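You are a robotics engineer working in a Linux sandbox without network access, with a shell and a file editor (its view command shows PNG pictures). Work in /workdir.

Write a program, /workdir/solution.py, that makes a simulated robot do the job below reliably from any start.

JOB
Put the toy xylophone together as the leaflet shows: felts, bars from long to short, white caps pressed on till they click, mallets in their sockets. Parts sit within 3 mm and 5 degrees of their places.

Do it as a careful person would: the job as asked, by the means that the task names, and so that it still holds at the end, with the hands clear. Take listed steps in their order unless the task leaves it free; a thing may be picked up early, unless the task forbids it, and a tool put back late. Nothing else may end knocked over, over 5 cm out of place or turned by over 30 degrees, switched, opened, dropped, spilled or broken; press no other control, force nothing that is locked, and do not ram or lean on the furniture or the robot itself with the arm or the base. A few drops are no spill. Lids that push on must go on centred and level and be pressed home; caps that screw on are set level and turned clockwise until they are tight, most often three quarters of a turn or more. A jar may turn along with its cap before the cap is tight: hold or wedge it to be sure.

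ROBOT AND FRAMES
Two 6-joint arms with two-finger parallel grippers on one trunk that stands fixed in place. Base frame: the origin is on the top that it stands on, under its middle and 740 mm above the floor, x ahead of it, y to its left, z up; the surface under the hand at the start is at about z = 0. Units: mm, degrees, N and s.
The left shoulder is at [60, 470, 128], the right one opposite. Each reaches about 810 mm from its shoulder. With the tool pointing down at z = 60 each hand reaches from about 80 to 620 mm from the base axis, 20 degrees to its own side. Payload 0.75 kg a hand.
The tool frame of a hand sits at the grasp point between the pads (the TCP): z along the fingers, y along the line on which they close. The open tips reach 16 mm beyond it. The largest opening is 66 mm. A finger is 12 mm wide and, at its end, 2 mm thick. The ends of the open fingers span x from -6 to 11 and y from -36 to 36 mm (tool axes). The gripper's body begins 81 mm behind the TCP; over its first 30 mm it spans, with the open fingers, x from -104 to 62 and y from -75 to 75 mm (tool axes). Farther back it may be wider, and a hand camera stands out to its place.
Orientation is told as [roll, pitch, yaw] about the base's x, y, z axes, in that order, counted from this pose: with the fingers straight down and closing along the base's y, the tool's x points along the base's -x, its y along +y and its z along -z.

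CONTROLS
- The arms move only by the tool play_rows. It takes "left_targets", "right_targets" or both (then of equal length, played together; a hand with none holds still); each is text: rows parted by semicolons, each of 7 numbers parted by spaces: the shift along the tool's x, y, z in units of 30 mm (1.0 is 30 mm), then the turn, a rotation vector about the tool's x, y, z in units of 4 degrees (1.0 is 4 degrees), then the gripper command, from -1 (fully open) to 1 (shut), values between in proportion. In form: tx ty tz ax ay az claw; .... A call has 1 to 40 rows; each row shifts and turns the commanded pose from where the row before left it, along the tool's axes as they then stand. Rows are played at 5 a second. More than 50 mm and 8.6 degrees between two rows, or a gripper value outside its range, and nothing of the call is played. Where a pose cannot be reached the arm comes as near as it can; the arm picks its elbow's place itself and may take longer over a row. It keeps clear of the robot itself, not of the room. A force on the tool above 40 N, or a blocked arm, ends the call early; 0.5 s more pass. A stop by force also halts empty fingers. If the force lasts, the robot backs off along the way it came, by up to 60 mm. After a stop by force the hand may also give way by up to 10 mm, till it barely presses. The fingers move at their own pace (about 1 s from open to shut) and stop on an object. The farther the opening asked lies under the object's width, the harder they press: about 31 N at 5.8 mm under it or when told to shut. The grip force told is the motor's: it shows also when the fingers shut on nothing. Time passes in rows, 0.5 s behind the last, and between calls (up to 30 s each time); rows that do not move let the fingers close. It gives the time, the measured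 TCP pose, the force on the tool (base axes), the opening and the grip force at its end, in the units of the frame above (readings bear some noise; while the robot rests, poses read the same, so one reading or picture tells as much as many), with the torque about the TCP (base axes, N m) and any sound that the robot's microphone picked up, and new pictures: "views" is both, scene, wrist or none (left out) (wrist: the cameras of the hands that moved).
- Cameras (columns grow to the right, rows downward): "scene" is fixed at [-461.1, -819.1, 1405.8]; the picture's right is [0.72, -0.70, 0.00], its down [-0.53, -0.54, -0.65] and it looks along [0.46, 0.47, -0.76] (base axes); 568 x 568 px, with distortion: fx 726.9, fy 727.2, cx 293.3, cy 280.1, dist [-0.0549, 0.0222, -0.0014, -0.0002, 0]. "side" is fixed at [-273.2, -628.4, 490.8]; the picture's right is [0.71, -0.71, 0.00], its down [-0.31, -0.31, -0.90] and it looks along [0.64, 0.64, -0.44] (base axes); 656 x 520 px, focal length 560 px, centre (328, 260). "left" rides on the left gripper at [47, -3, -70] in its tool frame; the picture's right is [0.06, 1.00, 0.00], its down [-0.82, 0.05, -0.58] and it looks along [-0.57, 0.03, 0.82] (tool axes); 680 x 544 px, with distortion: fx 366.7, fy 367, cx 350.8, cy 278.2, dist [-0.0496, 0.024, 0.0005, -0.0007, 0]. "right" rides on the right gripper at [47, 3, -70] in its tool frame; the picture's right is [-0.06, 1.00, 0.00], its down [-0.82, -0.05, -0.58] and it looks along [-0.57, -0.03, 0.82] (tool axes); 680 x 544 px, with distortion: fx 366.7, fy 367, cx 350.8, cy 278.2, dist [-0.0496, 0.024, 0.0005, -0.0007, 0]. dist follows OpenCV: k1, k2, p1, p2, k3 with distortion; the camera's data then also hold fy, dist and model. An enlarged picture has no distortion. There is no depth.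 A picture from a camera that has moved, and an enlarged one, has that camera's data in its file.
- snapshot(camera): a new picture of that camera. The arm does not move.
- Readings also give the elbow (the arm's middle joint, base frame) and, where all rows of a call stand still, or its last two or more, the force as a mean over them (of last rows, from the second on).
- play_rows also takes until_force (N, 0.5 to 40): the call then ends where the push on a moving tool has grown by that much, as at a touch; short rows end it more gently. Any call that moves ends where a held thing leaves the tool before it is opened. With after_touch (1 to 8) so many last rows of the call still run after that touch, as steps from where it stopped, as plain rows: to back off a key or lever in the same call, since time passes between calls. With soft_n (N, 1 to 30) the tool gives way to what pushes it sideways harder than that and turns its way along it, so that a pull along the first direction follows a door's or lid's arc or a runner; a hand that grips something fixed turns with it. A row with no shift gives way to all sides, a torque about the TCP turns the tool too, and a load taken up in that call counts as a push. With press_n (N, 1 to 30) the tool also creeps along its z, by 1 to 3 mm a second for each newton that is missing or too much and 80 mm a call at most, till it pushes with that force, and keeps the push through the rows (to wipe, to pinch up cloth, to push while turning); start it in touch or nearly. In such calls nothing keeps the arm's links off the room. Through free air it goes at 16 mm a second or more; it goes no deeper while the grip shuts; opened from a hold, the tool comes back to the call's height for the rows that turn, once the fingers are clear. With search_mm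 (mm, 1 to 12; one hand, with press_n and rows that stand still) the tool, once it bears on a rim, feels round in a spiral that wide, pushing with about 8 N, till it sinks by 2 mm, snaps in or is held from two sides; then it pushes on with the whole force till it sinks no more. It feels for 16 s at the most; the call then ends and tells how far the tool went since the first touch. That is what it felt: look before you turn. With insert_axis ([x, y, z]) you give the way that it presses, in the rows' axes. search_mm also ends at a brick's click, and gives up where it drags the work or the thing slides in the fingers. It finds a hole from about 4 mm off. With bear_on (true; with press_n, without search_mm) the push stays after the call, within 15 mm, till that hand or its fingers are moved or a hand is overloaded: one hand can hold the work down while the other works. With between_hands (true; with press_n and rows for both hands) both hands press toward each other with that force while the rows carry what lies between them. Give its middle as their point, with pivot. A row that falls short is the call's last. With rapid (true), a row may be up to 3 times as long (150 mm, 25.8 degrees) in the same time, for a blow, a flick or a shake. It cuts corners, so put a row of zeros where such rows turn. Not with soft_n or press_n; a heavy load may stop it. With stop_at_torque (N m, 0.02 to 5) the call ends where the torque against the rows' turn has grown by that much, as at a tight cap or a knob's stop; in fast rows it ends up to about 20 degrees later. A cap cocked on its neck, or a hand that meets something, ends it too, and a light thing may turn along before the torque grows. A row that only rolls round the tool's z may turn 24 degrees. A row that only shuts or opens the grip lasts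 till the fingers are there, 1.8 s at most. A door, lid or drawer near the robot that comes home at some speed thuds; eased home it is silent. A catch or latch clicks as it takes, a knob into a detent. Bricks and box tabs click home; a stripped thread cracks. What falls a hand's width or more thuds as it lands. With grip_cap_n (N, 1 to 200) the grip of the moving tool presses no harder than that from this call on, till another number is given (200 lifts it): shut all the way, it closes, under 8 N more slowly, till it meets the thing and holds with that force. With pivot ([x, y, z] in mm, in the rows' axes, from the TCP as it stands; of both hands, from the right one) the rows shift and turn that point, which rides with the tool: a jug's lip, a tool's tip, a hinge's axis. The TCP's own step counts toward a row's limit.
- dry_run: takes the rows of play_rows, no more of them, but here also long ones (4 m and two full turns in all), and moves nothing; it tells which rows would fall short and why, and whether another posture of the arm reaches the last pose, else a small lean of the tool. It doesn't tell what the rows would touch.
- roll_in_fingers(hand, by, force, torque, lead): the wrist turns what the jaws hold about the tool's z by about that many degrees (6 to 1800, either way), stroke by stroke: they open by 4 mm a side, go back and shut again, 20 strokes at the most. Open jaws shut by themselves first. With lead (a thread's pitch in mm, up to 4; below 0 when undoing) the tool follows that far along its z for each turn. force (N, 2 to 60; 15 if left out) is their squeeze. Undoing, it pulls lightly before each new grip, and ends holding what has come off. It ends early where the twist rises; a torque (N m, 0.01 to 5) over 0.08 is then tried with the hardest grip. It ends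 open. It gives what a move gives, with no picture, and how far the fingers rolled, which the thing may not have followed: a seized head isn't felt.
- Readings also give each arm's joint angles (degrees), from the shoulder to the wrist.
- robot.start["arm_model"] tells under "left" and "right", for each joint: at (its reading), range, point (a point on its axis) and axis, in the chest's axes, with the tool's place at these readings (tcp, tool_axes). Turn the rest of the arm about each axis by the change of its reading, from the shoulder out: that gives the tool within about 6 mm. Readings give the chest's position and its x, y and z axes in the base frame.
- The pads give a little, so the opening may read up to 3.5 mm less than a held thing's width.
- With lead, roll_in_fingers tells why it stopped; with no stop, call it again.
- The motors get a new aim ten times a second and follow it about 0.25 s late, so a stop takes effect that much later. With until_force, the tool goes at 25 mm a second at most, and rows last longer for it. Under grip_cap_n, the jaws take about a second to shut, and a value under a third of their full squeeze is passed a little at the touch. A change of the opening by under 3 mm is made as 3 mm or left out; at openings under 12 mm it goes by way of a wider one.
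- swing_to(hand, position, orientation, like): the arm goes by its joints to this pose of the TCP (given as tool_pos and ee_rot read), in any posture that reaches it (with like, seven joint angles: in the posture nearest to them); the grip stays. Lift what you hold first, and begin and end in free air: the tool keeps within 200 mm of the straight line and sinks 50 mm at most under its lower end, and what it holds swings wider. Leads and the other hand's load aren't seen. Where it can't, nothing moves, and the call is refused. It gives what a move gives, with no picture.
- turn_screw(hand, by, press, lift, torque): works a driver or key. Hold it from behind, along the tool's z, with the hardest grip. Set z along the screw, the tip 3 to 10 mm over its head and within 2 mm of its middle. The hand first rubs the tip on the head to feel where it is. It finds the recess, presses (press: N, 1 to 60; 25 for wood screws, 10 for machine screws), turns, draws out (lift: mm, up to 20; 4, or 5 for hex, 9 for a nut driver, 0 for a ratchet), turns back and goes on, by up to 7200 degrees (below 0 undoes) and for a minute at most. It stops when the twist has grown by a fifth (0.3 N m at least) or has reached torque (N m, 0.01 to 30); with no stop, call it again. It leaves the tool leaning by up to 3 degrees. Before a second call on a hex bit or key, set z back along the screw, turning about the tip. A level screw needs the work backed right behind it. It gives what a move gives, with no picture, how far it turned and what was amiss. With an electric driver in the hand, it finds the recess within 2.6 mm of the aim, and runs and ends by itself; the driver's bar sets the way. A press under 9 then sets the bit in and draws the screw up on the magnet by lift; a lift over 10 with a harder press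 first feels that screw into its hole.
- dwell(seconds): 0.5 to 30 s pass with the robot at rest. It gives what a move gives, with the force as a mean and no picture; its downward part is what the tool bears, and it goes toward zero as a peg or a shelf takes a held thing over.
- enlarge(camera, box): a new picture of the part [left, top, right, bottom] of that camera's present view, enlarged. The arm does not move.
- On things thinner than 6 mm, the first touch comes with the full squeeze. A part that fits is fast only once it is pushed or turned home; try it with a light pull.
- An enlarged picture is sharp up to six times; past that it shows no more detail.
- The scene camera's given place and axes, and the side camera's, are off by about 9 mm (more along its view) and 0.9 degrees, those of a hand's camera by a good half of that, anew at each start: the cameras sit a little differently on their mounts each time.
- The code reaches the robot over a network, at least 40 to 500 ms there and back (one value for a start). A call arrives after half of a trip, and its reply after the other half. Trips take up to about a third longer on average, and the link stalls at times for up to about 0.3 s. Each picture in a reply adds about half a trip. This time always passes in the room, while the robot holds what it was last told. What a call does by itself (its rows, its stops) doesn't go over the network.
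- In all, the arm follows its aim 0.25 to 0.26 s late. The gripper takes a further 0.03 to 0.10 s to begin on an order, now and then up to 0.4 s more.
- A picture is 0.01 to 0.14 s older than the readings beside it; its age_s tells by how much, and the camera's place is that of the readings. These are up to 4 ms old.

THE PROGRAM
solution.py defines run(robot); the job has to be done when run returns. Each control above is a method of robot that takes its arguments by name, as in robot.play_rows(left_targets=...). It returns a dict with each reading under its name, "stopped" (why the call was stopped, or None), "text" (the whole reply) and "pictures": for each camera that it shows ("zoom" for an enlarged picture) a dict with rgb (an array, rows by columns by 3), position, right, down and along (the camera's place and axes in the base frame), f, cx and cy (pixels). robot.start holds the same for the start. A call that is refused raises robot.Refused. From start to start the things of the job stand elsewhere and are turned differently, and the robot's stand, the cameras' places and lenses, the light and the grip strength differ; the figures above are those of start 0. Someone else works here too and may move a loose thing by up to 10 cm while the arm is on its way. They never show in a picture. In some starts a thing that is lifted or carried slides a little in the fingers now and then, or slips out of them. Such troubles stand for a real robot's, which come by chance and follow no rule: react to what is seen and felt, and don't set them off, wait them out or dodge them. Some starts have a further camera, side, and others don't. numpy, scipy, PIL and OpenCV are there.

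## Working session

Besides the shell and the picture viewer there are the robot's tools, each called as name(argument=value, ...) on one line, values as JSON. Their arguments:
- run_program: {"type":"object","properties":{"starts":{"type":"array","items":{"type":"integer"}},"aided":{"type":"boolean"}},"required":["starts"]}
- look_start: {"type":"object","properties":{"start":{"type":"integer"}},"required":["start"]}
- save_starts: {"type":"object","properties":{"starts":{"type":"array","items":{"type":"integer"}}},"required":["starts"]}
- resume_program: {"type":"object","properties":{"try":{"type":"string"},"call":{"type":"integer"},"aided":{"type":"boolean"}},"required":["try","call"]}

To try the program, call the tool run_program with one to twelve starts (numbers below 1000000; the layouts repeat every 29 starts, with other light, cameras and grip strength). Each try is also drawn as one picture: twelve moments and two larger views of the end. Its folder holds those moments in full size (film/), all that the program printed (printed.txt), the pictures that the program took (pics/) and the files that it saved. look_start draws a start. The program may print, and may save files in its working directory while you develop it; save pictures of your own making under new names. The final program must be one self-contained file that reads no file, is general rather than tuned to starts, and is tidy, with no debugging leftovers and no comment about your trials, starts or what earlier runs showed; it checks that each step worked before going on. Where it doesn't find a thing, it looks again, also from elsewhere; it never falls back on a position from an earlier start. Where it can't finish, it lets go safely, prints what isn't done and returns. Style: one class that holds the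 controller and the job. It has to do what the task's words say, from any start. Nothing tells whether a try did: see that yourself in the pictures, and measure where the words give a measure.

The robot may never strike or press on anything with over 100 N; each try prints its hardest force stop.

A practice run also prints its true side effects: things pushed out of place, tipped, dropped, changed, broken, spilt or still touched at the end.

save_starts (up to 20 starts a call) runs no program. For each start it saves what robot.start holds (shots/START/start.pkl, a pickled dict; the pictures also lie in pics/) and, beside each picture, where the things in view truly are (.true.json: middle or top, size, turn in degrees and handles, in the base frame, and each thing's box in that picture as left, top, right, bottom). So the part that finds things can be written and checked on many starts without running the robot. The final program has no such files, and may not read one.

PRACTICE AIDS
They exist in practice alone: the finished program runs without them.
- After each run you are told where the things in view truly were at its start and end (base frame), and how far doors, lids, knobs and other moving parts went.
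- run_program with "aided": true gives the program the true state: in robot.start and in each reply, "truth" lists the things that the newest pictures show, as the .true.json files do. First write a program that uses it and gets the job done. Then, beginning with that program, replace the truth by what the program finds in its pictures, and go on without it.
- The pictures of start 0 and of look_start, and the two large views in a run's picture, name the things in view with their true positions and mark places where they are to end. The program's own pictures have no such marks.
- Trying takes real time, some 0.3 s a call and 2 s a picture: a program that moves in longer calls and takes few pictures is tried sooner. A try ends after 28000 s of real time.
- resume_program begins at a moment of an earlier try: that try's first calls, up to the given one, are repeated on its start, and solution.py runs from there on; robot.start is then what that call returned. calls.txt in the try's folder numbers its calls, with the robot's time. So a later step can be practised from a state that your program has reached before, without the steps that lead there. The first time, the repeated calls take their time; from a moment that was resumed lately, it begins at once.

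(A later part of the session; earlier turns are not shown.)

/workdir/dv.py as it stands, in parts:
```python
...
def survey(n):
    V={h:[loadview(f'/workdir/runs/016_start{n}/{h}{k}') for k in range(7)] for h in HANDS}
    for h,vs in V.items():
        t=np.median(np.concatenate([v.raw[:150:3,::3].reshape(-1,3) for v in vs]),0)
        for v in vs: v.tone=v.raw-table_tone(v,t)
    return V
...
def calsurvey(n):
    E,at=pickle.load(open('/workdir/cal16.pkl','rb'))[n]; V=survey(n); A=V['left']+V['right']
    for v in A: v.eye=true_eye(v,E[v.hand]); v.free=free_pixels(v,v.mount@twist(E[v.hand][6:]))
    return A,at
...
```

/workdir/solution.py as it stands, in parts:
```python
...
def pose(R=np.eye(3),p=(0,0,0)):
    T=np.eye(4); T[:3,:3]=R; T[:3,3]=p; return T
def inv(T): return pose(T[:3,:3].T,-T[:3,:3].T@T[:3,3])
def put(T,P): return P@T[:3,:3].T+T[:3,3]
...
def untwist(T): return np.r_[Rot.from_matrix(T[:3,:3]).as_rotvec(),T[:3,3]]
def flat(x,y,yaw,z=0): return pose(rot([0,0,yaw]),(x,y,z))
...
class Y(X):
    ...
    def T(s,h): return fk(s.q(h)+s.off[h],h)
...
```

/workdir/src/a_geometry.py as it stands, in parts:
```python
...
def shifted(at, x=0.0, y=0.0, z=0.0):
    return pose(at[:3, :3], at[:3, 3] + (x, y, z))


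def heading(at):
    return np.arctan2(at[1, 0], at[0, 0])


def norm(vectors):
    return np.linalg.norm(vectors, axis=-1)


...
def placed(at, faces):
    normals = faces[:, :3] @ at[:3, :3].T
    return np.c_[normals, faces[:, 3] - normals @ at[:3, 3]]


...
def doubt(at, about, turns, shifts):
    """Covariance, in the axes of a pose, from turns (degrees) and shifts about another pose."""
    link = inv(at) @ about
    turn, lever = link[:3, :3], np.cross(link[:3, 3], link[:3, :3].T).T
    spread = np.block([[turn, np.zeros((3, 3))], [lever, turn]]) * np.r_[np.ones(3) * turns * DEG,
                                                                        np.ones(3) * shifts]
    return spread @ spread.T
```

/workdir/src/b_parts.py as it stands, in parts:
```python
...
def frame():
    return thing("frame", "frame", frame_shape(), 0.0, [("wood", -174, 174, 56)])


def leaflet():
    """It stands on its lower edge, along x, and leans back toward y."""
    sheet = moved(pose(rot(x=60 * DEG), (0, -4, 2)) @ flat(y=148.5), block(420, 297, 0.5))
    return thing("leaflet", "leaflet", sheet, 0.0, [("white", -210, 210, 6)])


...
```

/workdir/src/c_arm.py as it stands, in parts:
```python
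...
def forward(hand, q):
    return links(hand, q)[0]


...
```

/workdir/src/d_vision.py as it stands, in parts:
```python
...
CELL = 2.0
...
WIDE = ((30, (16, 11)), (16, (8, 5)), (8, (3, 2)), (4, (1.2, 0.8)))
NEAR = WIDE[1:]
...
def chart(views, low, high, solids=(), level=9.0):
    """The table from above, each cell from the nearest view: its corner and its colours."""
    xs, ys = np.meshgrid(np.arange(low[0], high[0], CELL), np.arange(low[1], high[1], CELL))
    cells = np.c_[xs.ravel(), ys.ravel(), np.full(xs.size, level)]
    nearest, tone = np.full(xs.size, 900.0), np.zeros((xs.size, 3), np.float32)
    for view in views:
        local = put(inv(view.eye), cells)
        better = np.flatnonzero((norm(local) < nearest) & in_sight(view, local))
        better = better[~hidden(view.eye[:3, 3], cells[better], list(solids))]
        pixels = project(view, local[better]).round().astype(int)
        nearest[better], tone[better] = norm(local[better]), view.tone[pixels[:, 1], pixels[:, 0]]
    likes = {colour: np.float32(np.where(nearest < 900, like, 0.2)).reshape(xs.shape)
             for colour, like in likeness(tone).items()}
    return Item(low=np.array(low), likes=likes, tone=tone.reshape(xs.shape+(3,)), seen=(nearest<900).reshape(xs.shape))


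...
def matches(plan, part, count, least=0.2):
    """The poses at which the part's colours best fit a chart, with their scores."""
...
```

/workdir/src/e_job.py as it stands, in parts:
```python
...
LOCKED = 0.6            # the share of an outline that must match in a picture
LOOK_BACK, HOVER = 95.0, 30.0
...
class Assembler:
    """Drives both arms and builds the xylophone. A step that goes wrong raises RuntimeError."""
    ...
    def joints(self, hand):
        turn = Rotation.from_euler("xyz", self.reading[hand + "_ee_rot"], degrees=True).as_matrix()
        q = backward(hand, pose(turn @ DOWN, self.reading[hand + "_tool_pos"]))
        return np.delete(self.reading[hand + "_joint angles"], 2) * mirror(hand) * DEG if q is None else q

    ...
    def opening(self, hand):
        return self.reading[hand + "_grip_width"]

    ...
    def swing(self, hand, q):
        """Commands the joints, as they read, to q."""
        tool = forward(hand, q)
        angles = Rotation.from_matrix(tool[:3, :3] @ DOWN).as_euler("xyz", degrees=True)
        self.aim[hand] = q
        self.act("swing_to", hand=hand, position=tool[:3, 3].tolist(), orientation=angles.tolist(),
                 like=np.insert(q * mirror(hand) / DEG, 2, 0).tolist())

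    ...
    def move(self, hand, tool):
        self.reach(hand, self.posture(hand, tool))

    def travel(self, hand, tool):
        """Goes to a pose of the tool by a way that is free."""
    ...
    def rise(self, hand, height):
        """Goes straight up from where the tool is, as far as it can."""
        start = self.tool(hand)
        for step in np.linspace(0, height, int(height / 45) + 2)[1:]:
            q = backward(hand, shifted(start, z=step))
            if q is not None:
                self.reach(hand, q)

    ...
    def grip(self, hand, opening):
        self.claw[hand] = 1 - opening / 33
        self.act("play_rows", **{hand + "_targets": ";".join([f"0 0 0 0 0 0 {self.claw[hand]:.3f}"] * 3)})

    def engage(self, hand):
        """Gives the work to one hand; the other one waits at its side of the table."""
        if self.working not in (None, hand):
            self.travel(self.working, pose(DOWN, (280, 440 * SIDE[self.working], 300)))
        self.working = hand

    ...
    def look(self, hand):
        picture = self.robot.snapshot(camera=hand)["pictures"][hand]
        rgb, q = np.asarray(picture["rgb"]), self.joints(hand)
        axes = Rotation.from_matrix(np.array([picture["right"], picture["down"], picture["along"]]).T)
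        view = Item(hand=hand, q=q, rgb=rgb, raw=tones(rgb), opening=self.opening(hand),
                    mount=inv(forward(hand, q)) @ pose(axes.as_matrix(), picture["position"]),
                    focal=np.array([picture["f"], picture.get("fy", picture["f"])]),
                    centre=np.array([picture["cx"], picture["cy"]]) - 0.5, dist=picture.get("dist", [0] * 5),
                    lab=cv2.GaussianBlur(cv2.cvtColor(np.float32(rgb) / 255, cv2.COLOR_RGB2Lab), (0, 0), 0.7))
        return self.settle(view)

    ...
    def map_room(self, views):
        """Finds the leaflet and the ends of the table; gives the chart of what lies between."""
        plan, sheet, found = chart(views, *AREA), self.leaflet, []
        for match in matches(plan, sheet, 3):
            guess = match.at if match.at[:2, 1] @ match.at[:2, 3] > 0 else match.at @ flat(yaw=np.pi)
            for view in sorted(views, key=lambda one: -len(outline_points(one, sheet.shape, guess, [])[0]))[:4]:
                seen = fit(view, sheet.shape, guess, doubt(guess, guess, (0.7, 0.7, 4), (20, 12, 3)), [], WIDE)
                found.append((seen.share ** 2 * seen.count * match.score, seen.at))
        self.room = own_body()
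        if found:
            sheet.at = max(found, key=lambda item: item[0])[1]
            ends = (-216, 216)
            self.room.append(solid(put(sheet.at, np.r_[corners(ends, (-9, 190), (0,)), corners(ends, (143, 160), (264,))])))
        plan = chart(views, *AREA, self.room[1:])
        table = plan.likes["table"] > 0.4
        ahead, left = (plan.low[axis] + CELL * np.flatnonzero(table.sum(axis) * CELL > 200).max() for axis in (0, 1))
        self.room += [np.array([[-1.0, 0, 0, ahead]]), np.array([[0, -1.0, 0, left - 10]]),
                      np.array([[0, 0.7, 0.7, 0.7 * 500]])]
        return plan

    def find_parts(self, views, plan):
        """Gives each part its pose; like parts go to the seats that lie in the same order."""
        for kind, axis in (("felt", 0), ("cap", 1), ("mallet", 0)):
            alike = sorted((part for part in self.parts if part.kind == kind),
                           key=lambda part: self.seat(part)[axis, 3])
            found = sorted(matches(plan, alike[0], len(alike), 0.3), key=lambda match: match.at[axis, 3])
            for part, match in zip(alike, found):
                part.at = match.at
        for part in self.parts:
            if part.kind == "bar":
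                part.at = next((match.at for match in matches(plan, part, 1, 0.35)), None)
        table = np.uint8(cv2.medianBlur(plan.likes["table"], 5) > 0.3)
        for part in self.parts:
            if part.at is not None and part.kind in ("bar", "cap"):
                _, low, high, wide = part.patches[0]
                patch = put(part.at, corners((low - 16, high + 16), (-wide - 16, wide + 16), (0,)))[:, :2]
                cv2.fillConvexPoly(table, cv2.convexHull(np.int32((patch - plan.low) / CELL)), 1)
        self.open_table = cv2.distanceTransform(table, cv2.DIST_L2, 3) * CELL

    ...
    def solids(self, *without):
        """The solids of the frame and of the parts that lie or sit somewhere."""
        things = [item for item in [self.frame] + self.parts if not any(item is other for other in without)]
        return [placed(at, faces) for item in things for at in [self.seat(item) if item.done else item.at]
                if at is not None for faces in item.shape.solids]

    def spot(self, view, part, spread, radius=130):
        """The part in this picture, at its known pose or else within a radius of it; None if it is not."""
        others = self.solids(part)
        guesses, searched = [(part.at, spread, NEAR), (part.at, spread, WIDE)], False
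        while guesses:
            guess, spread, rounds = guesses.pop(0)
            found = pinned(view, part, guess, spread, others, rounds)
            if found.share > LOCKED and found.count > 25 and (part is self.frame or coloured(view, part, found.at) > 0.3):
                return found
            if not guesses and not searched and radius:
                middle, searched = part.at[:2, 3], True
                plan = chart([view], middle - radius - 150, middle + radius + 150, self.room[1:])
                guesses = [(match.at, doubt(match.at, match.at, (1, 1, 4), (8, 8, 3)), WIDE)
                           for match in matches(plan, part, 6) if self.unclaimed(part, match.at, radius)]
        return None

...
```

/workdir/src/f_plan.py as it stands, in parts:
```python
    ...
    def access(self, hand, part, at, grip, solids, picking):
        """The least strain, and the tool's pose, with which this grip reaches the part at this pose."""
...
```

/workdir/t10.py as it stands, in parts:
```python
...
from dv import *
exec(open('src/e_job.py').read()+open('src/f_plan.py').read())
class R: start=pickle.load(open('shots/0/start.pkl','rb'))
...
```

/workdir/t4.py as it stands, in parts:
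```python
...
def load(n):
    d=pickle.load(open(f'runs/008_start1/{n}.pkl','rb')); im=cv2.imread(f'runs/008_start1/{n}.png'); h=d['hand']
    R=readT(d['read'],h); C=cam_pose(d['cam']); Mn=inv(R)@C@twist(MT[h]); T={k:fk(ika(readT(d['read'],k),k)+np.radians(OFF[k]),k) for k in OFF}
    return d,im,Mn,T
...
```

View /workdir/v/m.png

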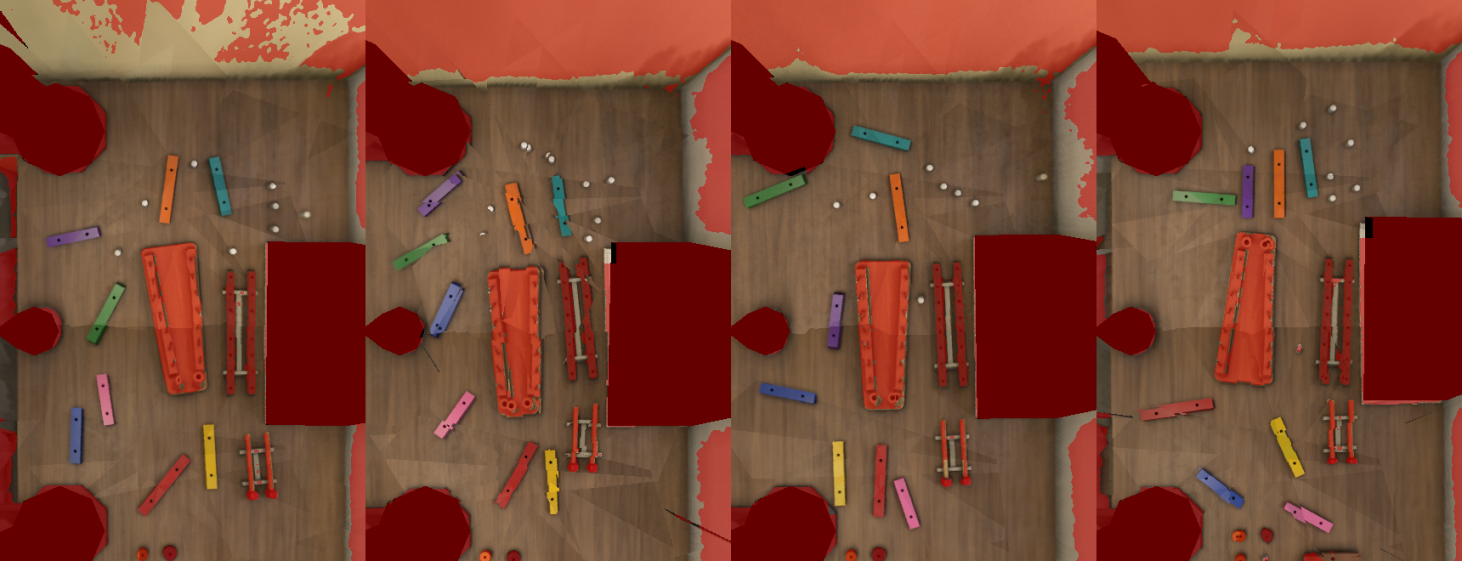

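```bash
cd /workdir && python - <<'E'
s=open('src/d_vision.py').read()
s=s.replace('''    return Item(low=np.array(low), likes=likes, tone''','''    smooth = cv2.blur(tone.reshape(xs.shape + (3,)), (3, 3))
    bare = (norm(smooth[..., 1:]) < 0.085) & (abs(smooth[..., 0]) < 0.6) & (nearest < 900).reshape(xs.shape)
    return Item(low=np.array(low), likes=likes, bare=bare, tone''')
open('src/d_vision.py','w').write(s)
s=open('src/e_job.py').read()
s=s.replace('''        table = plan.likes["table"] > 0.4
        ahead, left = (plan.low[axis] + CELL * np.flatnonzero(table.sum(axis) * CELL > 200).max() for axis in (0, 1))
''','''        table = cv2.morphologyEx(np.uint8(plan.bare), cv2.MORPH_OPEN, np.ones((15, 15)))
        ahead, left = (plan.low[axis] + CELL * np.flatnonzero(table.sum(axis) * CELL > 200).max() for axis in (0, 1))
''').replace('''table = np.uint8(cv2.medianBlur(plan.likes["table"], 5) > 0.3)''','''table = cv2.medianBlur(np.uint8(plan.bare), 5)''')
open('src/e_job.py','w').write(s)
E
cat > t11.py <<'E'
import sys
from dv import *
exec(open('src/e_job.py').read()+open('src/f_plan.py').read())
class R: start=pickle.load(open('shots/0/start.pkl','rb'))
for n in map(int,sys.argv[1:]):
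    A,at=calsurvey(n); J=Assembler(R); J.frame.at=at; p=J.map_room(A); L=J.leaflet.at
    print(n,'ahead-xL %.0f left-c %.0f'%(J.room[-3][0,3]-L[0,3],J.room[-2][0,3]+10-L[1,3]),[int(100*m.score) for m in matches(p,cap(0),10,.1)])
E
(python t11.py 0 1 2 3 8 16 > v/a.txt 2>&1 & python t11.py 5 12 14 20 24 26 > v/b.txt 2>&1; wait); cat v/a.txt v/b.txt
cat > src/g_steps.py <<'E'

    # ------------------------------------------------------------ the steps

    def refresh(self, hand, part):
        """Looks at a loose part again; tells how far it lies from where it was thought to be."""
        view = self.look(hand)
        found = self.spot(view, part, doubt(part.at, flat(*part.at[:3, 3]), (0.4, 0.4, 3), (6, 6, 2.5)))
        if not found:
            part.lost = True
            raise RuntimeError("it is not where it was")
        before, part.at = part.at, found.at
        return norm(put(before, part.balls[:, :3]) - put(part.at, part.balls[:, :3])).max()

    def see_frame(self, view, *held):
        """The frame's pose as this view has it, which takes up the arm's remaining error."""
        at = self.frame.at
        found = self.spot(view, self.frame, doubt(at, view.eye, 0.25, 2) + doubt(at, at, (0, 0, 0.4), (1.5, 1.5, 0)),
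                          others=held)
        if not found:
            raise RuntimeError("the frame is not where it was")
        self.frame.at = flat(*found.at[:2, 3], 0, heading(found.at))
        return found.at

    def see_held(self, view):
        """Measures how the part sits in the fingers; gives its solids."""
        held, tool = self.held, self.tool(view.hand)
        at = tool @ held.at
        spread = doubt(at, tool @ pose(place=TIP), (0.7, 4, 0.7), (4, 1.2, 2.5))
        found = max((fit(view, held.part.shape, at, spread, self.solids(held.part), rounds) for rounds in (NEAR, WIDE)),
                    key=lambda one: one.share)
        if found.share < LOCKED - 0.1:
            raise RuntimeError("it cannot be made out in the fingers")
        held.at = inv(tool) @ found.at
        return [placed(found.at, faces) for faces in held.part.shape.solids]

    def holding(self, hand, part):
        return abs(self.opening(hand) - part.width + 1.5) < 3.5

    def fetch(self, part):
        """Grips a part and lifts it; gives the plan for carrying it."""
        for _ in range(6):
            way = self.plan(part)
            hand, grip = way.hand, inv(part.at) @ way.tool
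            self.engage(hand)
            self.travel(hand, way.tool @ flat(z=-LOOK_BACK))
            if self.refresh(hand, part) > 14:
                continue
            self.grip(hand, part.gape)
            self.move(hand, shifted(part.at @ grip, z=HOVER))
            if self.refresh(hand, part) < 7:
                break
        else:
            raise RuntimeError("it does not stay in one place")
        tool = part.at @ grip
        if self.glide(hand, tool, 0, TIP) > 3:
            raise RuntimeError("the fingers do not get down to it")
        self.grip(hand, 0)
        if not self.holding(hand, part):
            raise RuntimeError("the fingers did not close on it")
        self.held = Item(hand=hand, part=part, at=inv(grip))
        part.at = None
        self.rise(hand, 70)
        return way

    def release(self, at):
        """Lets go of the held part, which rests at this pose, and draws the hand back."""
        hand, part = self.held.hand, self.held.part
        self.grip(hand, part.width + 9)
        self.held, part.at = None, at
        start = self.tool(hand)
        if part.kind == "mallet":
            for back in (25, 60):
                self.move(hand, start @ flat(z=-back))
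        else:
            self.rise(hand, 20)
            self.rise(hand, 55)
        self.grip(hand, 66)

    def put_down(self, at):
        hand, part = self.held.hand, self.held.part
        _, tool = self.access(hand, part, at, inv(self.held.at), self.room + self.solids(), False)
        if tool is None:
            raise RuntimeError("it cannot be put down there")
        at = tool @ self.held.at
        self.travel(hand, shifted(tool, z=HOVER + 10))
        self.see_held(self.look(hand))
        self.glide(hand, shifted(at @ inv(self.held.at), z=-4), 8, self.held.at[:3, 3], 3.0)
        self.release(at)

    def set_in(self):
        """Lowers the held part onto its pins or into its socket and lets go of it."""
        hand, part = self.held.hand, self.held.part
        _, tool = self.access(hand, part, self.seat(part), inv(self.held.at), self.room + self.solids(), False)
        if tool is None:
            raise RuntimeError("it cannot be brought to its place in this grip")
        seat = inv(self.frame.at) @ tool @ self.held.at
        self.travel(hand, shifted(tool, z=part.entry + HOVER))
        for _ in range(5):
            view = self.look(hand)
            goal = self.see_frame(view, *self.see_held(view)) @ seat @ inv(self.held.at)
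            if norm(untwist(inv(self.tool(hand)) @ shifted(goal, z=part.entry + HOVER)) * np.repeat((200, 1), 3)) > 16:
                self.move(hand, shifted(goal, z=part.entry + HOVER))
                continue
            height = self.glide(hand, goal, part.entry, put(self.held.at, part.lead))
            if height < 3 or part.kind == "cap" and height < part.entry - 2.5:
                break
            self.rise(hand, part.entry + HOVER - height)
        else:
            raise RuntimeError("it does not go on")
        if part.kind == "cap":
            self.press(hand, part)
        self.release(self.frame.at @ seat)

    def press(self, hand, part):
        down = self.tool(hand)[:3, :3].T @ (0, 0, -1)
        self.act("play_rows", **{hand + "_targets": ";".join([f"0 0 0 0 0 0 {self.claw[hand]:.3f}"] * 15)},
                 press_n=25, insert_axis=down.tolist())

    def check(self, hand, part):
        """Looks whether the part sits in its place."""
        view = self.look(hand)
        part.done = True
        seen = self.see_frame(view)
        part.done = False
        guess = seen @ inv(self.frame.at) @ part.at
        found = fit(view, part.shape, guess, doubt(guess, guess, 1.5, 2.5), self.solids(part))
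        off = untwist(inv(guess) @ found.at)
        part.done = found.share > LOCKED - 0.1 and norm(off[3:]) < 2.8
        return found, off

    def install(self, part):
        for _ in range(4):
            way = self.fetch(part)
            if way.stop is None:
                self.set_in()
                self.check(way.hand, part)
                return
            self.put_down(way.stop)

    def work(self):
        self.survey()
        for part in self.parts:
            self.install(part)
E
python - <<'E'
s=open('/workdir/src/e_job.py').read()
s=s.replace("def spot(self, view, part, spread, radius=130):","def spot(self, view, part, spread, radius=130, others=()):").replace("        others = self.solids(part)\n","        others = self.solids(part) + list(others)\n")
open('/workdir/src/e_job.py','w').write(s)
E
cat > src/dev.py <<'E'


# ======================================================================== dev only
import pickle, time, traceback, sys
np.set_printoptions(precision=1, suppress=True, linewidth=200)
_fit = fit
LOG = open('log.txt', 'w', buffering=1)
def log(*a): print(*a, file=LOG)
def fit(view, shape, guess, spread, others=(), rounds=NEAR):
    r = _fit(view, shape, guess, spread, others, rounds)
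    if hasattr(view, 'n') and not getattr(view, 'quiet', 0):
        d = untwist(inv(guess) @ r.at); sd = np.sqrt(np.diag(r.spread))
        log('   fit', view.n, 'frame' if len(shape.solids) > 9 else 'part ', len(rounds), 'share %.2f n %d' % (r.share, r.count), 'd', d[:3] / DEG, d[3:], 'sd', np.array2string(np.r_[sd[:3] / DEG, sd[3:]], precision=2))
        view.fits.append((shape, r.at, list(others), r.share, guess, spread))
    return r
class Dev(Assembler):
    calls = 0; pics = 0; last = None; trace = None
    def act(self, control, **a):
        self.calls += 1
        try: Assembler.act(self, control, **a)
        finally:
            r = self.reading; extra = {k: v for k, v in r.items() if v and not k.startswith(('left_', 'right_', 'chest')) and k not in ('t', 'text', 'pictures')}
            if extra: log('   EXTRA', self.calls, extra)
            if control != 'swing_to':
                h = self.working or 'left'; log('   %d %s' % (self.calls, control), 'claw %.2f' % self.claw[h], 'w', r[h + '_grip_width'], 'F', r[h + '_force'], self.tool(h)[:3, 3])
            if self.trace is not None: self.trace.append((self.tool(a['hand']), self.aim[a['hand']], self.joints(a['hand']), r[a['hand'] + '_force']))
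    def flush(self):
        v = self.last
        if v is not None:
            d = {k: x for k, x in vars(v).items() if k not in ('raw', 'lab', 'tone', 'rgb', 'free')}; d['usual'] = self.usual_tone.get(v.hand); d['errors'] = self.errors[v.hand]
            pickle.dump({k: [(vars(f[0]),) + f[1:] for f in x] if k == 'fits' else x for k, x in d.items()}, open('p%03d.pkl' % v.n, 'wb')); cv2.imwrite('p%03d.png' % v.n, v.rgb[:, :, ::-1])
        self.last = None
    def look(self, hand):
        self.flush(); self.calls += 1; self.pics += 1
        v = Assembler.look(self, hand); v.n = self.pics; v.fits = []; v.quiet = self.open_table is None; self.last = v
        return v
    def glide(self, hand, goal, entry=0.0, lead=(0, 0, 0), *a, **k):
        self.trace = []
        try: return Assembler.glide(self, hand, goal, entry, lead, *a, **k)
        finally:
            T, self.trace = self.trace, None
            E = np.array([put(t[0], lead) - put(goal, lead) for t in T]); C = np.array([put(forward(hand, t[1] + self.errors[hand][:6]), lead) - put(goal, lead) for t in T])
            if len(T):
                i = np.argmin(abs(E[:, 2] - entry)); ang = Rotation.from_matrix(T[i][0][:3, :3] @ goal[:3, :3].T).as_rotvec() / DEG
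                log('   glide', hand, goal[:3, 3], 'entry %.0f end %.1f' % (entry, E[-1, 2]), 'miss', E[i, :2], 'ang', np.array2string(ang, precision=2), 'q', T[i][2] / DEG)
                log('      z ', E[:, 2]); log('      lag', E[:, 2] - C[:, 2]); log('      xy', norm(E[:, :2])); log('      Fz', np.array([t[3][2] for t in T]))
                pickle.dump((hand, goal, entry, lead, self.errors[hand], T), open('g%04d.pkl' % self.calls, 'wb'))
    def plan(self, part):
        w = Assembler.plan(self, part); log('  plan', part.name, w.hand, 'cost %.1f lean %.0f' % (w.cost, np.arccos(-w.tool[2, 2]) / DEG), 'at', part.at[:3, 3], 'stop', None if w.stop is None else w.stop[:3, 3]); return w
    def calibrate(self, sights, views):
        n = len(sights); Assembler.calibrate(self, sights, views)
        log('calib', n, len(sights), self.frame.at[:2, 3], '%.2f' % (heading(self.frame.at) / DEG), *[np.r_[e[:9] / DEG, e[9:]] for e in self.errors.values()])
    def check(self, hand, part):
        r = Assembler.check(self, hand, part); log('  check', part.name, part.done); return r
    def save(self, name):
        self.flush(); pickle.dump({k: v for k, v in vars(self).items() if k not in ('robot', 'reading')}, open(name + '.pkl', 'wb'))
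    def install(self, part):
        i = [p is part for p in self.parts].index(True)
        if part.done: return
        if i >= STOP: raise SystemExit
        self.save('s%02d' % i); log('PART', i, part.name, 'call', self.calls, 't', self.reading['t'])
        return Assembler.install(self, part)
    def survey(self):
        if RESUME:
            d = pickle.load(open('/workdir/runs/' + RESUME + '.pkl', 'rb')); fresh = self.parts; vars(self).update(d)
            for p, f in zip(self.parts, fresh): vars(p).update({k: v for k, v in vars(f).items() if k not in ('at', 'done')})
            return
        Assembler.survey(self); log('survey', [(p.name, None if p.at is None else p.at[:2, 3].round()) for p in self.parts], self.room[-3][0, 3], self.room[-2][0, 3])
def run(robot):
    job = Dev(robot)
    try: job.work()
    except SystemExit: pass
    except Exception: log(traceback.format_exc()); print(traceback.format_exc()[-300:])
    job.save('send'); log('END call', job.calls, 'done', sum(p.done for p in job.parts))
E
cat > build.sh <<'E'
#!/bin/bash
# build.sh [STOP [RESUME [extra.py]]]   |   build.sh final
cd /workdir
if [ "$1" = final ]; then cat src/[a-h]_*.py > solution.py
else (cat src/[a-h]_*.py; echo; echo "STOP=${1:-99}; RESUME='$2'"; cat src/dev.py $3) > solution.py; fi
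python -m py_compile solution.py
E
chmod +x build.sh; ./build.sh 5
```

```text
0 ahead-xL 144 left-c 594 [88, 87, 86, 85, 83, 83, 82, 76, 41, 38]
1 ahead-xL 183 left-c 567 [89, 89, 88, 88, 87, 85, 84, 84, 65, 44]
2 ahead-xL 169 left-c 574 [88, 85, 83, 81, 78, 77, 66, 64, 51, 46]
3 ahead-xL 185 left-c 586 [89, 88, 86, 86, 83, 82, 76, 73, 63, 56]
8 ahead-xL 130 left-c 585 [91, 90, 88, 87, 87, 87, 82, 78, 61, 58]
16 ahead-xL 132 left-c 586 [92, 91, 90, 88, 87, 80, 78, 77, 56, 56]
5 ahead-xL 147 left-c 585 [88, 87, 84, 84, 83, 83, 82, 77, 57, 49]
12 ahead-xL 137 left-c 600 [88, 86, 83, 83, 82, 82, 79, 78, 66, 51]
14 ahead-xL 180 left-c 574 [90, 90, 87, 85, 85, 84, 78, 42, 40, 30]
20 ahead-xL 147 left-c 592 [87, 86, 85, 85, 85, 84, 82, 80, 50, 47]
24 ahead-xL 168 left-c 603 [92, 88, 87, 84, 83, 83, 72, 61, 54, 51]
26 ahead-xL 160 left-c 580 [88, 86, 86, 85, 83, 83, 82, 66, 65, 56]
```

run_program(starts=[0,1])

```text
start 0: the program ran to its end; ended at 452 s after 333 calls; force stops 0; side effects: none; picture: runs/017_start0/film.png
truly, at the start (base frame, mm): xylophone frame middle [334.0, 22.0, 28.0], turned -83.0 degrees; felt strip middle [456.0, -10.0, 13.0], turned -90.0 degrees; felt strip middle [504.0, -10.0, 13.0], turned -90.0 degrees; red xylophone bar middle [301.0, -369.0, 5.0], turned 51.0 degrees; orange xylophone bar middle [313.0, 328.0, 5.0], turned 82.0 degrees; yellow xylophone bar middle [409.0, -302.0, 5.0], turned -87.0 degrees; green xylophone bar middle [163.0, 35.0, 5.0], turned 62.0 degrees; teal xylophone bar middle [434.0, 335.0, 5.0], turned -77.0 degrees; blue xylophone bar middle [93.0, -251.0, 5.0], turned -92.0 degrees; purple xylophone bar middle [86.0, 216.0, 5.0], turned 12.0 degrees; pink xylophone bar middle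 [162.0, -167.0, 5.0], turned 98.0 degrees; wooden mallet middle [500.0, -326.0, 15.0], turned -175.0 degrees; wooden mallet middle [544.0, -322.0, 15.0], turned 5.0 degrees; pin cap middle [563.0, 234.0, 7.0], turned -103.0 degrees; pin cap middle [256.0, 295.0, 7.0], turned -41.0 degrees; pin cap middle [193.0, 179.0, 7.0], turned 136.0 degrees
truly, at the end (base frame, mm): xylophone frame middle [334.0, 22.0, 28.0], turned -83.0 degrees; felt strip middle [293.0, 32.0, 33.0], turned -79.0 degrees; felt strip middle [373.0, 40.0, 33.0], turned -86.0 degrees; red xylophone bar middle [315.0, 169.0, 40.0], turned -172.0 degrees; orange xylophone bar middle [320.0, 130.0, 40.0], turned 7.0 degrees; yellow xylophone bar middle [325.0, 93.0, 40.0], turned -173.0 degrees; green xylophone bar middle [163.0, 35.0, 5.0], turned 62.0 degrees; teal xylophone bar middle [434.0, 335.0, 5.0], turned -77.0 degrees; blue xylophone bar middle [93.0, -251.0, 5.0], turned -92.0 degrees; purple xylophone bar middle [86.0, 216.0, 5.0], turned 12.0 degrees; pink xylophone bar middle [162.0, -167.0, 5.0], turned 98.0 degrees; wooden mallet middle [500.0, -326.0, 15.0], turned -175.0 degrees; wooden mallet middle [544.0, -322.0, 15.0], turned 5.0 degrees; pin cap middle [563.0, 234.0, 7.0], turned -103.0 degrees; pin cap middle [256.0, 295.0, 7.0], turned -41.0 degrees; pin cap middle [193.0, 179.0, 7.0], turned 136.0 degrees
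sembler.check(self, hand, part); log('  check', part.name, part.done); return r
  File "solution.py", line 1114, in check
    seen = self.see_frame(view)
  File "solution.py", line 1011, in see_frame
    raise RuntimeError("the frame is not where it was")
RuntimeError: the frame is not where it was

start 1: the program ran to its end; ended at 213 s after 190 calls; force stops 0; side effects: xylo felt0 is still touched; picture: runs/017_start1/film.png
truly, at the start (base frame, mm): xylophone frame middle [343.0, 26.0, 28.0], turned -94.0 degrees; felt strip middle [459.0, 27.0, 13.0], turned -89.0 degrees; felt strip middle [507.0, 27.0, 13.0], turned -89.0 degrees; red xylophone bar middle [631.0, -299.0, 5.0], turned -47.0 degrees; orange xylophone bar middle [589.0, 480.0, 5.0], turned -117.0 degrees; yellow xylophone bar middle [159.0, -27.0, 5.0], turned -98.0 degrees; green xylophone bar middle [224.0, 313.0, 5.0], turned 160.0 degrees; teal xylophone bar middle [314.0, 483.0, 5.0], turned -39.0 degrees; blue xylophone bar middle [106.0, -258.0, 5.0], turned -119.0 degrees; purple xylophone bar middle [165.0, 112.0, 5.0], turned -172.0 degrees; pink xylophone bar middle [300.0, -326.0, 5.0], turned 86.0 degrees; wooden mallet middle [468.0, -241.0, 15.0], turned 180.0 degrees; wooden mallet middle [512.0, -241.0, 15.0], turned 0.0 degrees; pin cap middle [400.0, 480.0, 7.0], turned -128.0 degrees; pin cap middle [446.0, 202.0, 7.0], turned 172.0 degrees; pin cap middle [223.0, 187.0, 7.0], turned -65.0 degrees
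truly, at the end (base frame, mm): xylophone frame middle [343.0, 27.0, 28.0], turned -94.0 degrees; felt strip middle [304.0, 44.0, 87.0], turned -90.0 degrees; felt strip middle [507.0, 28.0, 13.0], turned -89.0 degrees; red xylophone bar middle [631.0, -299.0, 5.0], turned -47.0 degrees; orange xylophone bar middle [589.0, 480.0, 5.0], turned -117.0 degrees; yellow xylophone bar middle [159.0, -27.0, 5.0], turned -98.0 degrees; green xylophone bar middle [224.0, 313.0, 5.0], turned 160.0 degrees; teal xylophone bar middle [314.0, 483.0, 5.0], turned -39.0 degrees; blue xylophone bar middle [106.0, -258.0, 5.0], turned -119.0 degrees; purple xylophone bar middle [165.0, 112.0, 5.0], turned -172.0 degrees; pink xylophone bar middle [300.0, -326.0, 5.0], turned 86.0 degrees; wooden mallet middle [468.0, -241.0, 15.0], turned 180.0 degrees; wooden mallet middle [512.0, -241.0, 15.0], turned 0.0 degrees; pin cap middle [400.0, 480.0, 7.0], turned -128.0 degrees; pin cap middle [446.0, 202.0, 7.0], turned 172.0 degrees; pin cap middle [223.0, 187.0, 7.0], turned -65.0 degrees
e 1198, in install
    return Assembler.install(self, part)
           ~~~~~~~~~~~~~~~~~^^^^^^^^^^^^
  File "solution.py", line 1126, in install
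    self.set_in()
    ~~~~~~~~~~~^^
  File "solution.py", line 1100, in set_in
    raise RuntimeError("it does not go on")
RuntimeError: it does not go on
```

```bash
cd /workdir && cut -c1-190 runs/017_start1/log.txt | head -62 | grep -v survey
```

```text
calib 7 7 [349.   25.1] -93.23 [ 0.1 -0.2 -0.4 -0.2  0.  -3.   0.3 -0.  -0.1 -1.1  6.8 -2.8] [ 1.  -0.3 -0.3 -1.1 -2.2  0.2  0.2  0.6  0.4  4.5  1.8 -3. ]
calib 14 10 [347.9  27.5] -93.31 [ 0.6  0.1 -0.2 -0.3  0.2 -2.5 -0.1 -0.2 -0.2  0.3  6.1 -7.2] [ 2.4 -0.4 -0.6 -2.2 -4.4  0.8  0.5  1.1  0.7  9.3  3.7 -5.8]
calib 17 14 [349.6  28.7] -93.08 [ 0.8  0.1 -0.2 -0.3  0.2 -2.5 -0.1 -0.2 -0.2  0.3  6.1 -7.2] [ 0.9  0.3 -0.6 -1.1 -2.5 -0.   0.6  0.5  0.3  5.6  5.2 -3.9]
PART 0 felt 1 call 84 t 106.7
  plan felt 1 left cost 4.7 lean 12 at [468.   30.   12.5] stop None
   fit 29 part  3 share 0.81 n 217 d [ 0.   0.  -1.4] [ 0.8  2.6 -0.2] sd [0.4  0.36 0.11 0.15 0.15 0.79]
   EXTRA 90 {"left joints allow a turn about the tool's z of": [300.0, -40.0]}
   90 play_rows claw 0.12 w 29.1 F [-8.0, 6.1, -0.9] [462.6 114.1 117.3]
   fit 30 part  3 share 0.81 n 320 d [-0.   0.1 -0.1] [ 0.   0.3 -0.1] sd [0.4  0.27 0.06 0.1  0.08 0.55]
   glide left [463.3  97.3  25.5] entry 0 end -0.6 miss [0.  0.6] ang [-0.05  0.15  0.21] q [ -40.1   39.7   69.9  -10.    62.8 -124.5]
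      z  [23.8 17.7 11.8  8.7  4.6  2.3  1.1 -0.6]
      lag [-3.9 -4.  -3.9 -4.  -5.1 -4.4 -3.6 -4.2]
      xy [1.5 0.8 0.1 0.2 0.8 0.5 0.4 0.6]
      Fz [4.3 4.1 3.7 4.9 3.3 4.4 4.3 3.3]
   EXTRA 101 {"left joints allow a turn about the tool's z of": [300.0, -50.0]}
   101 play_rows claw 1.00 w 15.0 F [0.6, -0.4, 3.3] [464.1  98.3  23.3]
   fit 31 part  3 share 0.77 n 327 d [ 0.  -0.1 -0.3] [-0.7  0.6  1.6] sd [0.68 0.22 0.05 0.08 0.07 0.43]
   fit 31 part  4 share 0.77 n 326 d [ 0.  -0.1 -0.3] [-0.7  0.6  1.6] sd [0.68 0.22 0.05 0.08 0.07 0.43]
   fit 31 frame 3 share 0.72 n 163 d [-0.1 -0.2 -0.3] [ 0.1 -0.9 -0.1] sd [0.22 0.2  0.12 0.18 0.17 0.31]
   glide left [309.6 112.5  43.7] entry 25 end 3.9 miss [-0.2  0.1] ang [ 0.02 -0.09 -0.06] q [ -52.4   14.9  102.6   -9.1   53.1 -134.2]
      z  [50.2 43.9 38.6 33.9 32.3 28.8 26.8 25.4 22.9 20.7 19.2 16.5 11.2  5.6  3.9]
      lag [-2.6 -2.9 -2.2 -3.9 -2.6 -3.  -3.  -2.4 -2.9 -3.1 -2.6 -3.3 -2.7 -2.3  1.6]
      xy [1.3 1.2 0.6 0.7 0.1 0.1 0.3 0.2 0.2 0.4 0.5 0.2 0.3 0.2 1.3]
      Fz [ 3.3  3.9  5.2  4.3  4.7  4.   3.9  4.7  4.7  4.3  4.3  4.1  4.1  4.4 12.7]
   fit 32 part  3 share 0.79 n 336 d [0.  0.1 0. ] [-0.1  0.1  0.6] sd [0.68 0.21 0.05 0.07 0.07 0.4 ]
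   fit 32 part  4 share 0.79 n 335 d [0.  0.1 0. ] [-0.1  0.1  0.6] sd [0.68 0.22 0.05 0.07 0.07 0.4 ]
   fit 32 frame 3 share 0.70 n 155 d [-0.1 -0.   0.3] [ 0.  -0.   0.2] sd [0.22 0.2  0.12 0.19 0.17 0.31]
   glide left [309.3 112.3  43.7] entry 25 end 4.1 miss [-0.   0.5] ang [ 0.14 -0.19  0.08] q [ -52.6   14.9  102.5   -8.7   53.2 -135.1]
      z  [48.3 41.8 36.5 32.8 30.5 26.7 25.3 22.5 21.5 18.4 12.8  7.   3.7  4.1]
      lag [-2.2 -2.8 -2.1 -2.7 -2.  -2.8 -2.2 -3.  -2.  -3.1 -2.7 -2.5  0.2  4.3]
      xy [0.6 0.7 0.5 0.2 0.2 0.8 0.5 0.1 0.4 1.  1.1 0.7 0.6 1.5]
      Fz [ 4.1  5.4  3.9  4.7  4.8  4.5  4.1  4.3  5.3  3.4  4.7  4.4  8.1 16.2]
   fit 33 part  3 share 0.78 n 332 d [-0.  -0.2  0.1] [-0.1 -0.2 -0. ] sd [0.68 0.22 0.05 0.08 0.07 0.41]
   fit 33 part  4 share 0.78 n 331 d [-0.  -0.2  0.1] [-0.1 -0.2 -0. ] sd [0.68 0.22 0.05 0.08 0.07 0.42]
   fit 33 frame 3 share 0.67 n 152 d [-0.  -0.2 -0.3] [-0.2  0.2 -0.3] sd [0.22 0.2  0.12 0.19 0.18 0.33]
   glide left [309.9 112.9  42.6] entry 25 end 4.7 miss [-1.1  0.4] ang [ 0.29  0.32 -0.28] q [ -52.3   15.   102.4   -9.5   53.6 -133.6]
      z  [48.2 42.  36.5 32.6 29.9 25.9 24.4 22.7 20.6 19.2 16.8 10.8  5.1  4.7]
      lag [-2.  -2.2 -1.7 -2.6 -2.3 -3.3 -2.8 -2.5 -2.6 -2.  -2.4 -2.4 -2.1  2.6]
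      xy [1.5 0.7 0.8 1.3 1.5 1.2 0.5 1.  1.2 1.1 0.7 0.4 0.3 1.3]
      Fz [ 4.8  4.3  3.6  4.2  4.2  3.7  4.2  4.6  4.9  5.2  3.7  5.1  4.2 14.9]
   fit 34 part  3 share 0.78 n 329 d [0.  0.  0.2] [ 0.  -0.7 -0.3] sd [0.68 0.22 0.05 0.07 0.07 0.41]
   fit 34 part  4 share 0.79 n 330 d [0.  0.1 0.2] [ 0.  -0.7 -0.2] sd [0.68 0.22 0.05 0.07 0.07 0.41]
   fit 34 frame 3 share 0.69 n 157 d [-0.1 -0.3 -0.2] [-0.3 -0.2 -0.1] sd [0.22 0.2  0.12 0.19 0.17 0.31]
   glide left [309.6 113.4  43. ] entry 25 end 4.9 miss [0.1 0.4] ang [-0.09 -0.09 -0.07] q [ -52.1   14.9  103.    -9.6   52.6 -133. ]
      z  [47.2 42.  35.1 32.4 29.3 26.1 24.5 22.7 20.6 18.8 12.5  6.6  4.9]
      lag [-2.8 -2.  -2.9 -2.6 -2.7 -2.9 -2.5 -2.3 -2.4 -2.2 -2.5 -2.4  1.9]
      xy [0.4 0.8 0.4 0.2 0.  0.3 0.4 0.1 0.5 0.3 0.5 0.5 1.2]
      Fz [ 3.5  4.8  3.4  5.2  4.   5.1  4.7  4.9  4.2  4.5  4.6  4.6 12.6]
   fit 35 part  3 share 0.79 n 334 d [-0.  -0.2  0.2] [-0.2 -0.  -0.3] sd [0.68 0.22 0.05 0.08 0.07 0.42]
   fit 35 part  4 share 0.79 n 335 d [-0.  -0.2  0.2] [-0.2 -0.  -0.3] sd [0.68 0.22 0.05 0.08 0.07 0.41]
   fit 35 frame 3 share 0.72 n 165 d [ 0.  -0.2 -0. ] [-0.1  0.4 -1.5] sd [0.22 0.2  0.11 0.19 0.17 0.31]
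   glide left [310.2 113.7  41.8] entry 25 end 5.7 miss [0.2 0.1] ang [-0.07 -0.03  0.23] q [ -52.1   14.9  103.1   -9.7   52.5 -133. ]
      z  [49.2 42.7 37.1 34.  30.5 27.  25.6 23.8 21.5 19.3 17.5 11.8  6.   5.7]
      lag [-2.  -2.5 -2.1 -2.2 -2.7 -3.2 -2.6 -2.4 -2.7 -2.9 -2.7 -2.4 -2.2  3.4]
      xy [0.6 0.3 0.2 0.2 0.3 0.5 0.3 0.9 0.6 0.6 0.5 0.4 0.2 0.7]
      Fz [ 3.8  4.8  4.4  4.2  4.3  3.7  5.5  4.9  3.7  5.1  4.3  4.6  5.3 17.9]
Traceback (most recent call last):
  File "solution.py", line 1207, in run
    try: job.work()
         ~~~~~~~~^^
  File "solution.py", line 1134, in work
```

```bash
cd /workdir && grep -v "^      \|survey\|play_rows" runs/017_start0/log.txt | cut -c1-150 | sed 's/ sd .*//' | head -90
```

```text
calib 7 7 [337.6  27.3] -82.46 [-0.7 -0.1 -0.2  2.9  0.1  1.1  0.   0.   0.1 -2.8 -0.3 -4.5] [ 1.6  0.2  0.2 -1.7 -2.3 -3.6 -0.3 -0.2 -0.3 -2.5 -4.7  
calib 14 11 [337.   26.2] -82.20 [-0.4  0.2  0.1  2.5 -0.1  0.9  0.1  0.2  0.2 -4.4  2.5 -7.2] [ 2.7  0.3  0.3 -3.3 -4.5 -7.7 -0.4 -0.4 -0.5 -4.9 -9.1
calib 17 13 [336.8  25.5] -82.10 [-0.5  0.3  0.1  2.5 -0.1  0.8  0.2  0.1  0.2 -4.2  2.5 -7. ] [ 1.3  0.3 -0.5 -2.1 -1.7 -4.3 -0.6 -0.1 -0.2 -2.8 -7.4
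PART 0 felt 1 call 85 t 133.8
  plan felt 1 right cost 5.2 lean 12 at [462.   -4.   12.5] stop None
   fit 29 part  3 share 0.83 n 270 d [-0.1 -0.1  0.4] [-2.   2.4 -0.4]
   EXTRA 88 {"right joints allow a turn about the tool's z of": [40.0, -300.0]}
   fit 30 part  3 share 0.82 n 351 d [-0.  0. -0.] [ 0.   0.1 -0.4]
   glide right [459.9 -72.7  25.1] entry 0 end -0.4 miss [-1.4 -1.3] ang [-0.44  0.53 -0.02] q [ 40.3  42.7  64.1  11.9  68.  132.2]
   EXTRA 98 {"right joints allow a turn about the tool's z of": [40.0, -300.0]}
   fit 31 part  3 share 0.78 n 346 d [-0.1 -0.1 -0.5] [0.2 0.2 0.9]
   fit 31 part  4 share 0.78 n 346 d [-0.1 -0.1 -0.5] [0.2 0.2 0.8]
   fit 31 frame 3 share 0.72 n 194 d [-0.1  0.1  0. ] [ 0.6 -0.8  0.1]
   glide right [308.  -32.3  45.1] entry 25 end 2.0 miss [ 0.1 -0.4] ang [-0.06  0.17  0.07] q [ 55.7  27.1  82.8  11.8  64.1 135.6]
   EXTRA 119 {"right joints allow a turn about the tool's z of": [40.0, -310.0]}
   EXTRA 123 {"right joints allow a turn about the tool's z of": [30.0, -310.0]}
   fit 32 frame 3 share 0.72 n 587 d [ 0. -0.  0.] [ 0.1  0.4 -0.3]
   fit 32 part  3 share 0.80 n 282 d [-0.9 -0.2 -0. ] [ 0.7 -1.7  0.1]
  check felt 1 True
PART 1 felt 2 call 124 t 197.1
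  plan felt 2 left cost 8.7 lean 12 at [510.   -6.   12.5] stop None
   fit 33 part  3 share 0.84 n 260 d [-0.1  0.1 -2.3] [ 1.4  1.9 -0.8]
   EXTRA 131 {"left joints allow a turn about the tool's z of": [300.0, -40.0]}
   fit 34 part  3 share 0.82 n 373 d [-0.1  0.1 -0.1] [0.1 0.6 0. ]
   glide left [506.7  62.   25. ] entry 0 end -1.4 miss [-0.9  0.9] ang [ 0.16  0.7  -0.02] q [ -38.8   54.6   41.4  -12.2   76.7 -129. ]
   EXTRA 142 {"left joints allow a turn about the tool's z of": [300.0, -40.0]}
   fit 35 part  3 share 0.82 n 412 d [-0.2  0.   0.1] [-0.5  0.6  1.3]
   fit 35 part  4 share 0.82 n 413 d [-0.2  0.   0.1] [-0.5  0.6  1.3]
   fit 35 frame 3 share 0.72 n 156 d [ 0.1 -0.1  0. ] [-0.7  0.5 -0.2]
   glide left [370.1 112.1  44.2] entry 19 end 1.2 miss [0.4 0.9] ang [ 0.18 -0.21  0.13] q [ -45.5   21.6   92.5  -11.3   56.7 -137.2]
   EXTRA 166 {"left joints allow a turn about the tool's z of": [310.0, -40.0]}
   EXTRA 170 {"left joints allow a turn about the tool's z of": [310.0, -30.0]}
   fit 36 frame 3 share 0.69 n 310 d [ 0.1 -0.1 -0. ] [ 0.   0.1 -0. ]
   fit 36 part  3 share 0.80 n 272 d [-0.   0.1  0. ] [-0.9 -1.3 -0.3]
  check felt 2 True
PART 2 red bar call 171 t 253.2
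  plan red bar right cost 9.9 lean 0 at [ 308. -366.    5.] stop [ 235. -100.    5.]
   fit 37 part  3 share 0.85 n 304 d [0.  0.1 0.5] [-0.3 -0.9 -0.4]
   EXTRA 176 {"right joints allow a turn about the tool's z of": [200.0, -150.0]}
   fit 38 part  3 share 0.86 n 302 d [ 0.  -0.1 -0. ] [-0.  -0.1 -0.4]
   glide right [ 306.9 -369.    18.7] entry 0 end -0.2 miss [-0.   0.3] ang [ 0.04 -0.    0.28] q [ 20.9  -1.5 136.4   2.1  47.  -25.2]
   EXTRA 187 {"right joints allow a turn about the tool's z of": [200.0, -150.0]}
   fit 39 part  3 share 0.83 n 276 d [ 0.2 -0.5  0.1] [0.  0.2 0.8]
   fit 39 part  4 share 0.83 n 276 d [ 0.2 -0.5  0.1] [0.  0.2 0.8]
   glide right [233.6 -97.8  14.7] entry 8 end 2.7 miss [ 0.5 -0.5] ang [ 0.1  -0.17 -0.  ] q [ 63.4  20.  104.    2.5  57.6 128.9]
   EXTRA 205 {"right joints allow a turn about the tool's z of": [40.0, -300.0]}
   EXTRA 209 {"right joints allow a turn about the tool's z of": [40.0, -300.0]}
  plan red bar left cost 2.3 lean 20 at [ 235. -100.    5.] stop None
   fit 40 part  3 share 0.85 n 311 d [-0.  -0.1 -0.1] [-0.6  0.2  0. ]
   EXTRA 216 {"left joints allow a turn about the tool's z of": [10.0, -330.0]}
   fit 41 part  3 share 0.85 n 326 d [ 0.  -0.1  0. ] [-0.  -0.  -0.4]
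   glide left [233.5 -97.   18.5] entry 0 end -1.3 miss [-1.5  1.7] ang [0.64 0.27 0.12] q [-74.3  41.9  68.3   3.9  51.  161.3]
   EXTRA 226 {"left joints allow a turn about the tool's z of": [10.0, -330.0]}
   fit 42 part  3 share 0.80 n 252 d [ 0.1 -0.3  0.4] [1.8 0.4 0.7]
   fit 42 part  4 share 0.79 n 250 d [ 0.1 -0.3  0.4] [1.8 0.4 0.7]
   fit 42 frame 3 share 0.69 n 208 d [-0.  -0.1 -0.1] [-0.1 -0.3  0.2]
   glide left [320.9 172.4  53. ] entry 20 end -0.2 miss [-0.2  0.2] ang [-0.19  0.04  0.21] q [-40.8  20.9  93.6 -17.7  78.9 -45. ]
   EXTRA 246 {"left joints allow a turn about the tool's z of": [220.0, -130.0]}
   EXTRA 250 {"left joints allow a turn about the tool's z of": [220.0, -120.0]}
   fit 43 frame 3 share 0.70 n 293 d [-0.1 -0.1  0. ] [0.2 0.2 0. ]
   fit 43 part  3 share 0.84 n 334 d [-0.2  0.2  0.1] [-1.1 -0.9 -0.3]
  check red bar True
PART 3 orange bar call 251 t 353.3
  plan orange bar left cost 2.0 lean 0 at [314. 332.   5.] stop None
   fit 44 part  3 share 0.86 n 312 d [-0.  -0.1 -1.5] [-0.7 -0.2 -0.3]
   EXTRA 255 {"left joints allow a turn about the tool's z of": [100.0, -240.0]}
   fit 45 part  3 share 0.85 n 304 d [ 0.   0.1 -0.1] [-0.4 -0.1 -0.4]
   glide left [314.5 333.6  18.8] entry 0 end -0.3 miss [-0.7 -0.5] ang [ 0.08 -0.15  0.05] q [-28.    2.  131.4  -2.2  46.4  68.1]
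   EXTRA 267 {"left joints allow a turn about the tool's z of": [100.0, -240.0]}
   fit 46 part  3 share 0.84 n 265 d [0.2 0.3 0.5] [ 0.5 -0.7  0.9]
   fit 46 part  4 share 0.84 n 264 d [0.2 0.3 0.5] [ 0.5 -0.7  0.9]
   fit 46 frame 3 share 0.71 n 198 d [ 0.1 -0.2  0. ] [ 0.2 -0.1 -0. ]
   glide left [323.7 134.4  53.1] entry 20 end -0.1 miss [0.2 0.6] ang [-0.01 -0.07  0.02] q [-51.4  18.   95.7  -2.2  65.6 119.7]
   EXTRA 286 {"left joints allow a turn about the tool's z of": [50.0, -290.0]}
   EXTRA 290 {"left joints allow a turn about the tool's z of": [50.0, -290.0]}
   fit 47 frame 3 share 0.67 n 281 d [ 0.1 -0.2 -0. ] [-0.   0.2  0.3]
   fit 47 part  3 share 0.84 n 300 d [ 0.  -0.3 -0. ] [ 0.2  0.2 -0. ]
  check orange bar True
PART 4 yellow bar call 291 t 399.7
  plan yellow bar right cost 11.0 lean 40 at [ 416. -298.    5.] stop None
   fit 48 part  3 share 0.86 n 349 d [0.  0.2 0.7] [-0.4 -0.3 -0.3]
   EXTRA 297 {"right joints allow a turn about the tool's z of": [100.0, -240.0]}
   fit 49 part  3 share 0.85 n 375 d [-0.  -0.2  0.1] [ 0.1  0.5 -0.6]
   glide right [ 416.3 -305.4   15.7] entry 0 end -0.3 miss [ 0.3 -1. ] ang [ 0.05  0.14 -0.36] q [  4.2  20.3 116.9  53.9  56.7  60.9]
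   EXTRA 307 {"right joints allow a turn about the tool's z of": [110.0, -230.0]}
   fit 50 part  3 share 0.79 n 240 d [-0.  -0.5  0.5] [2.1 0.  0.8]
   fit 50 part  4 share 0.79 n 241 d [-0.  -0.5  0.5] [2.1 0.  0.8]
   fit 50 frame 3 share 0.70 n 115 d [0.  0.1 0.1] [-0.  -0.6 -0.4]
   fit 51 part  3 share 0.81 n 245 d [-0.   0.2 -0.2] [-0.8 -0.1 -0.4]
   fit 51 part  4 share 0.81 n 245 d [-0.   0.2 -0.2] [-0.8 -0.1 -0.4]
```

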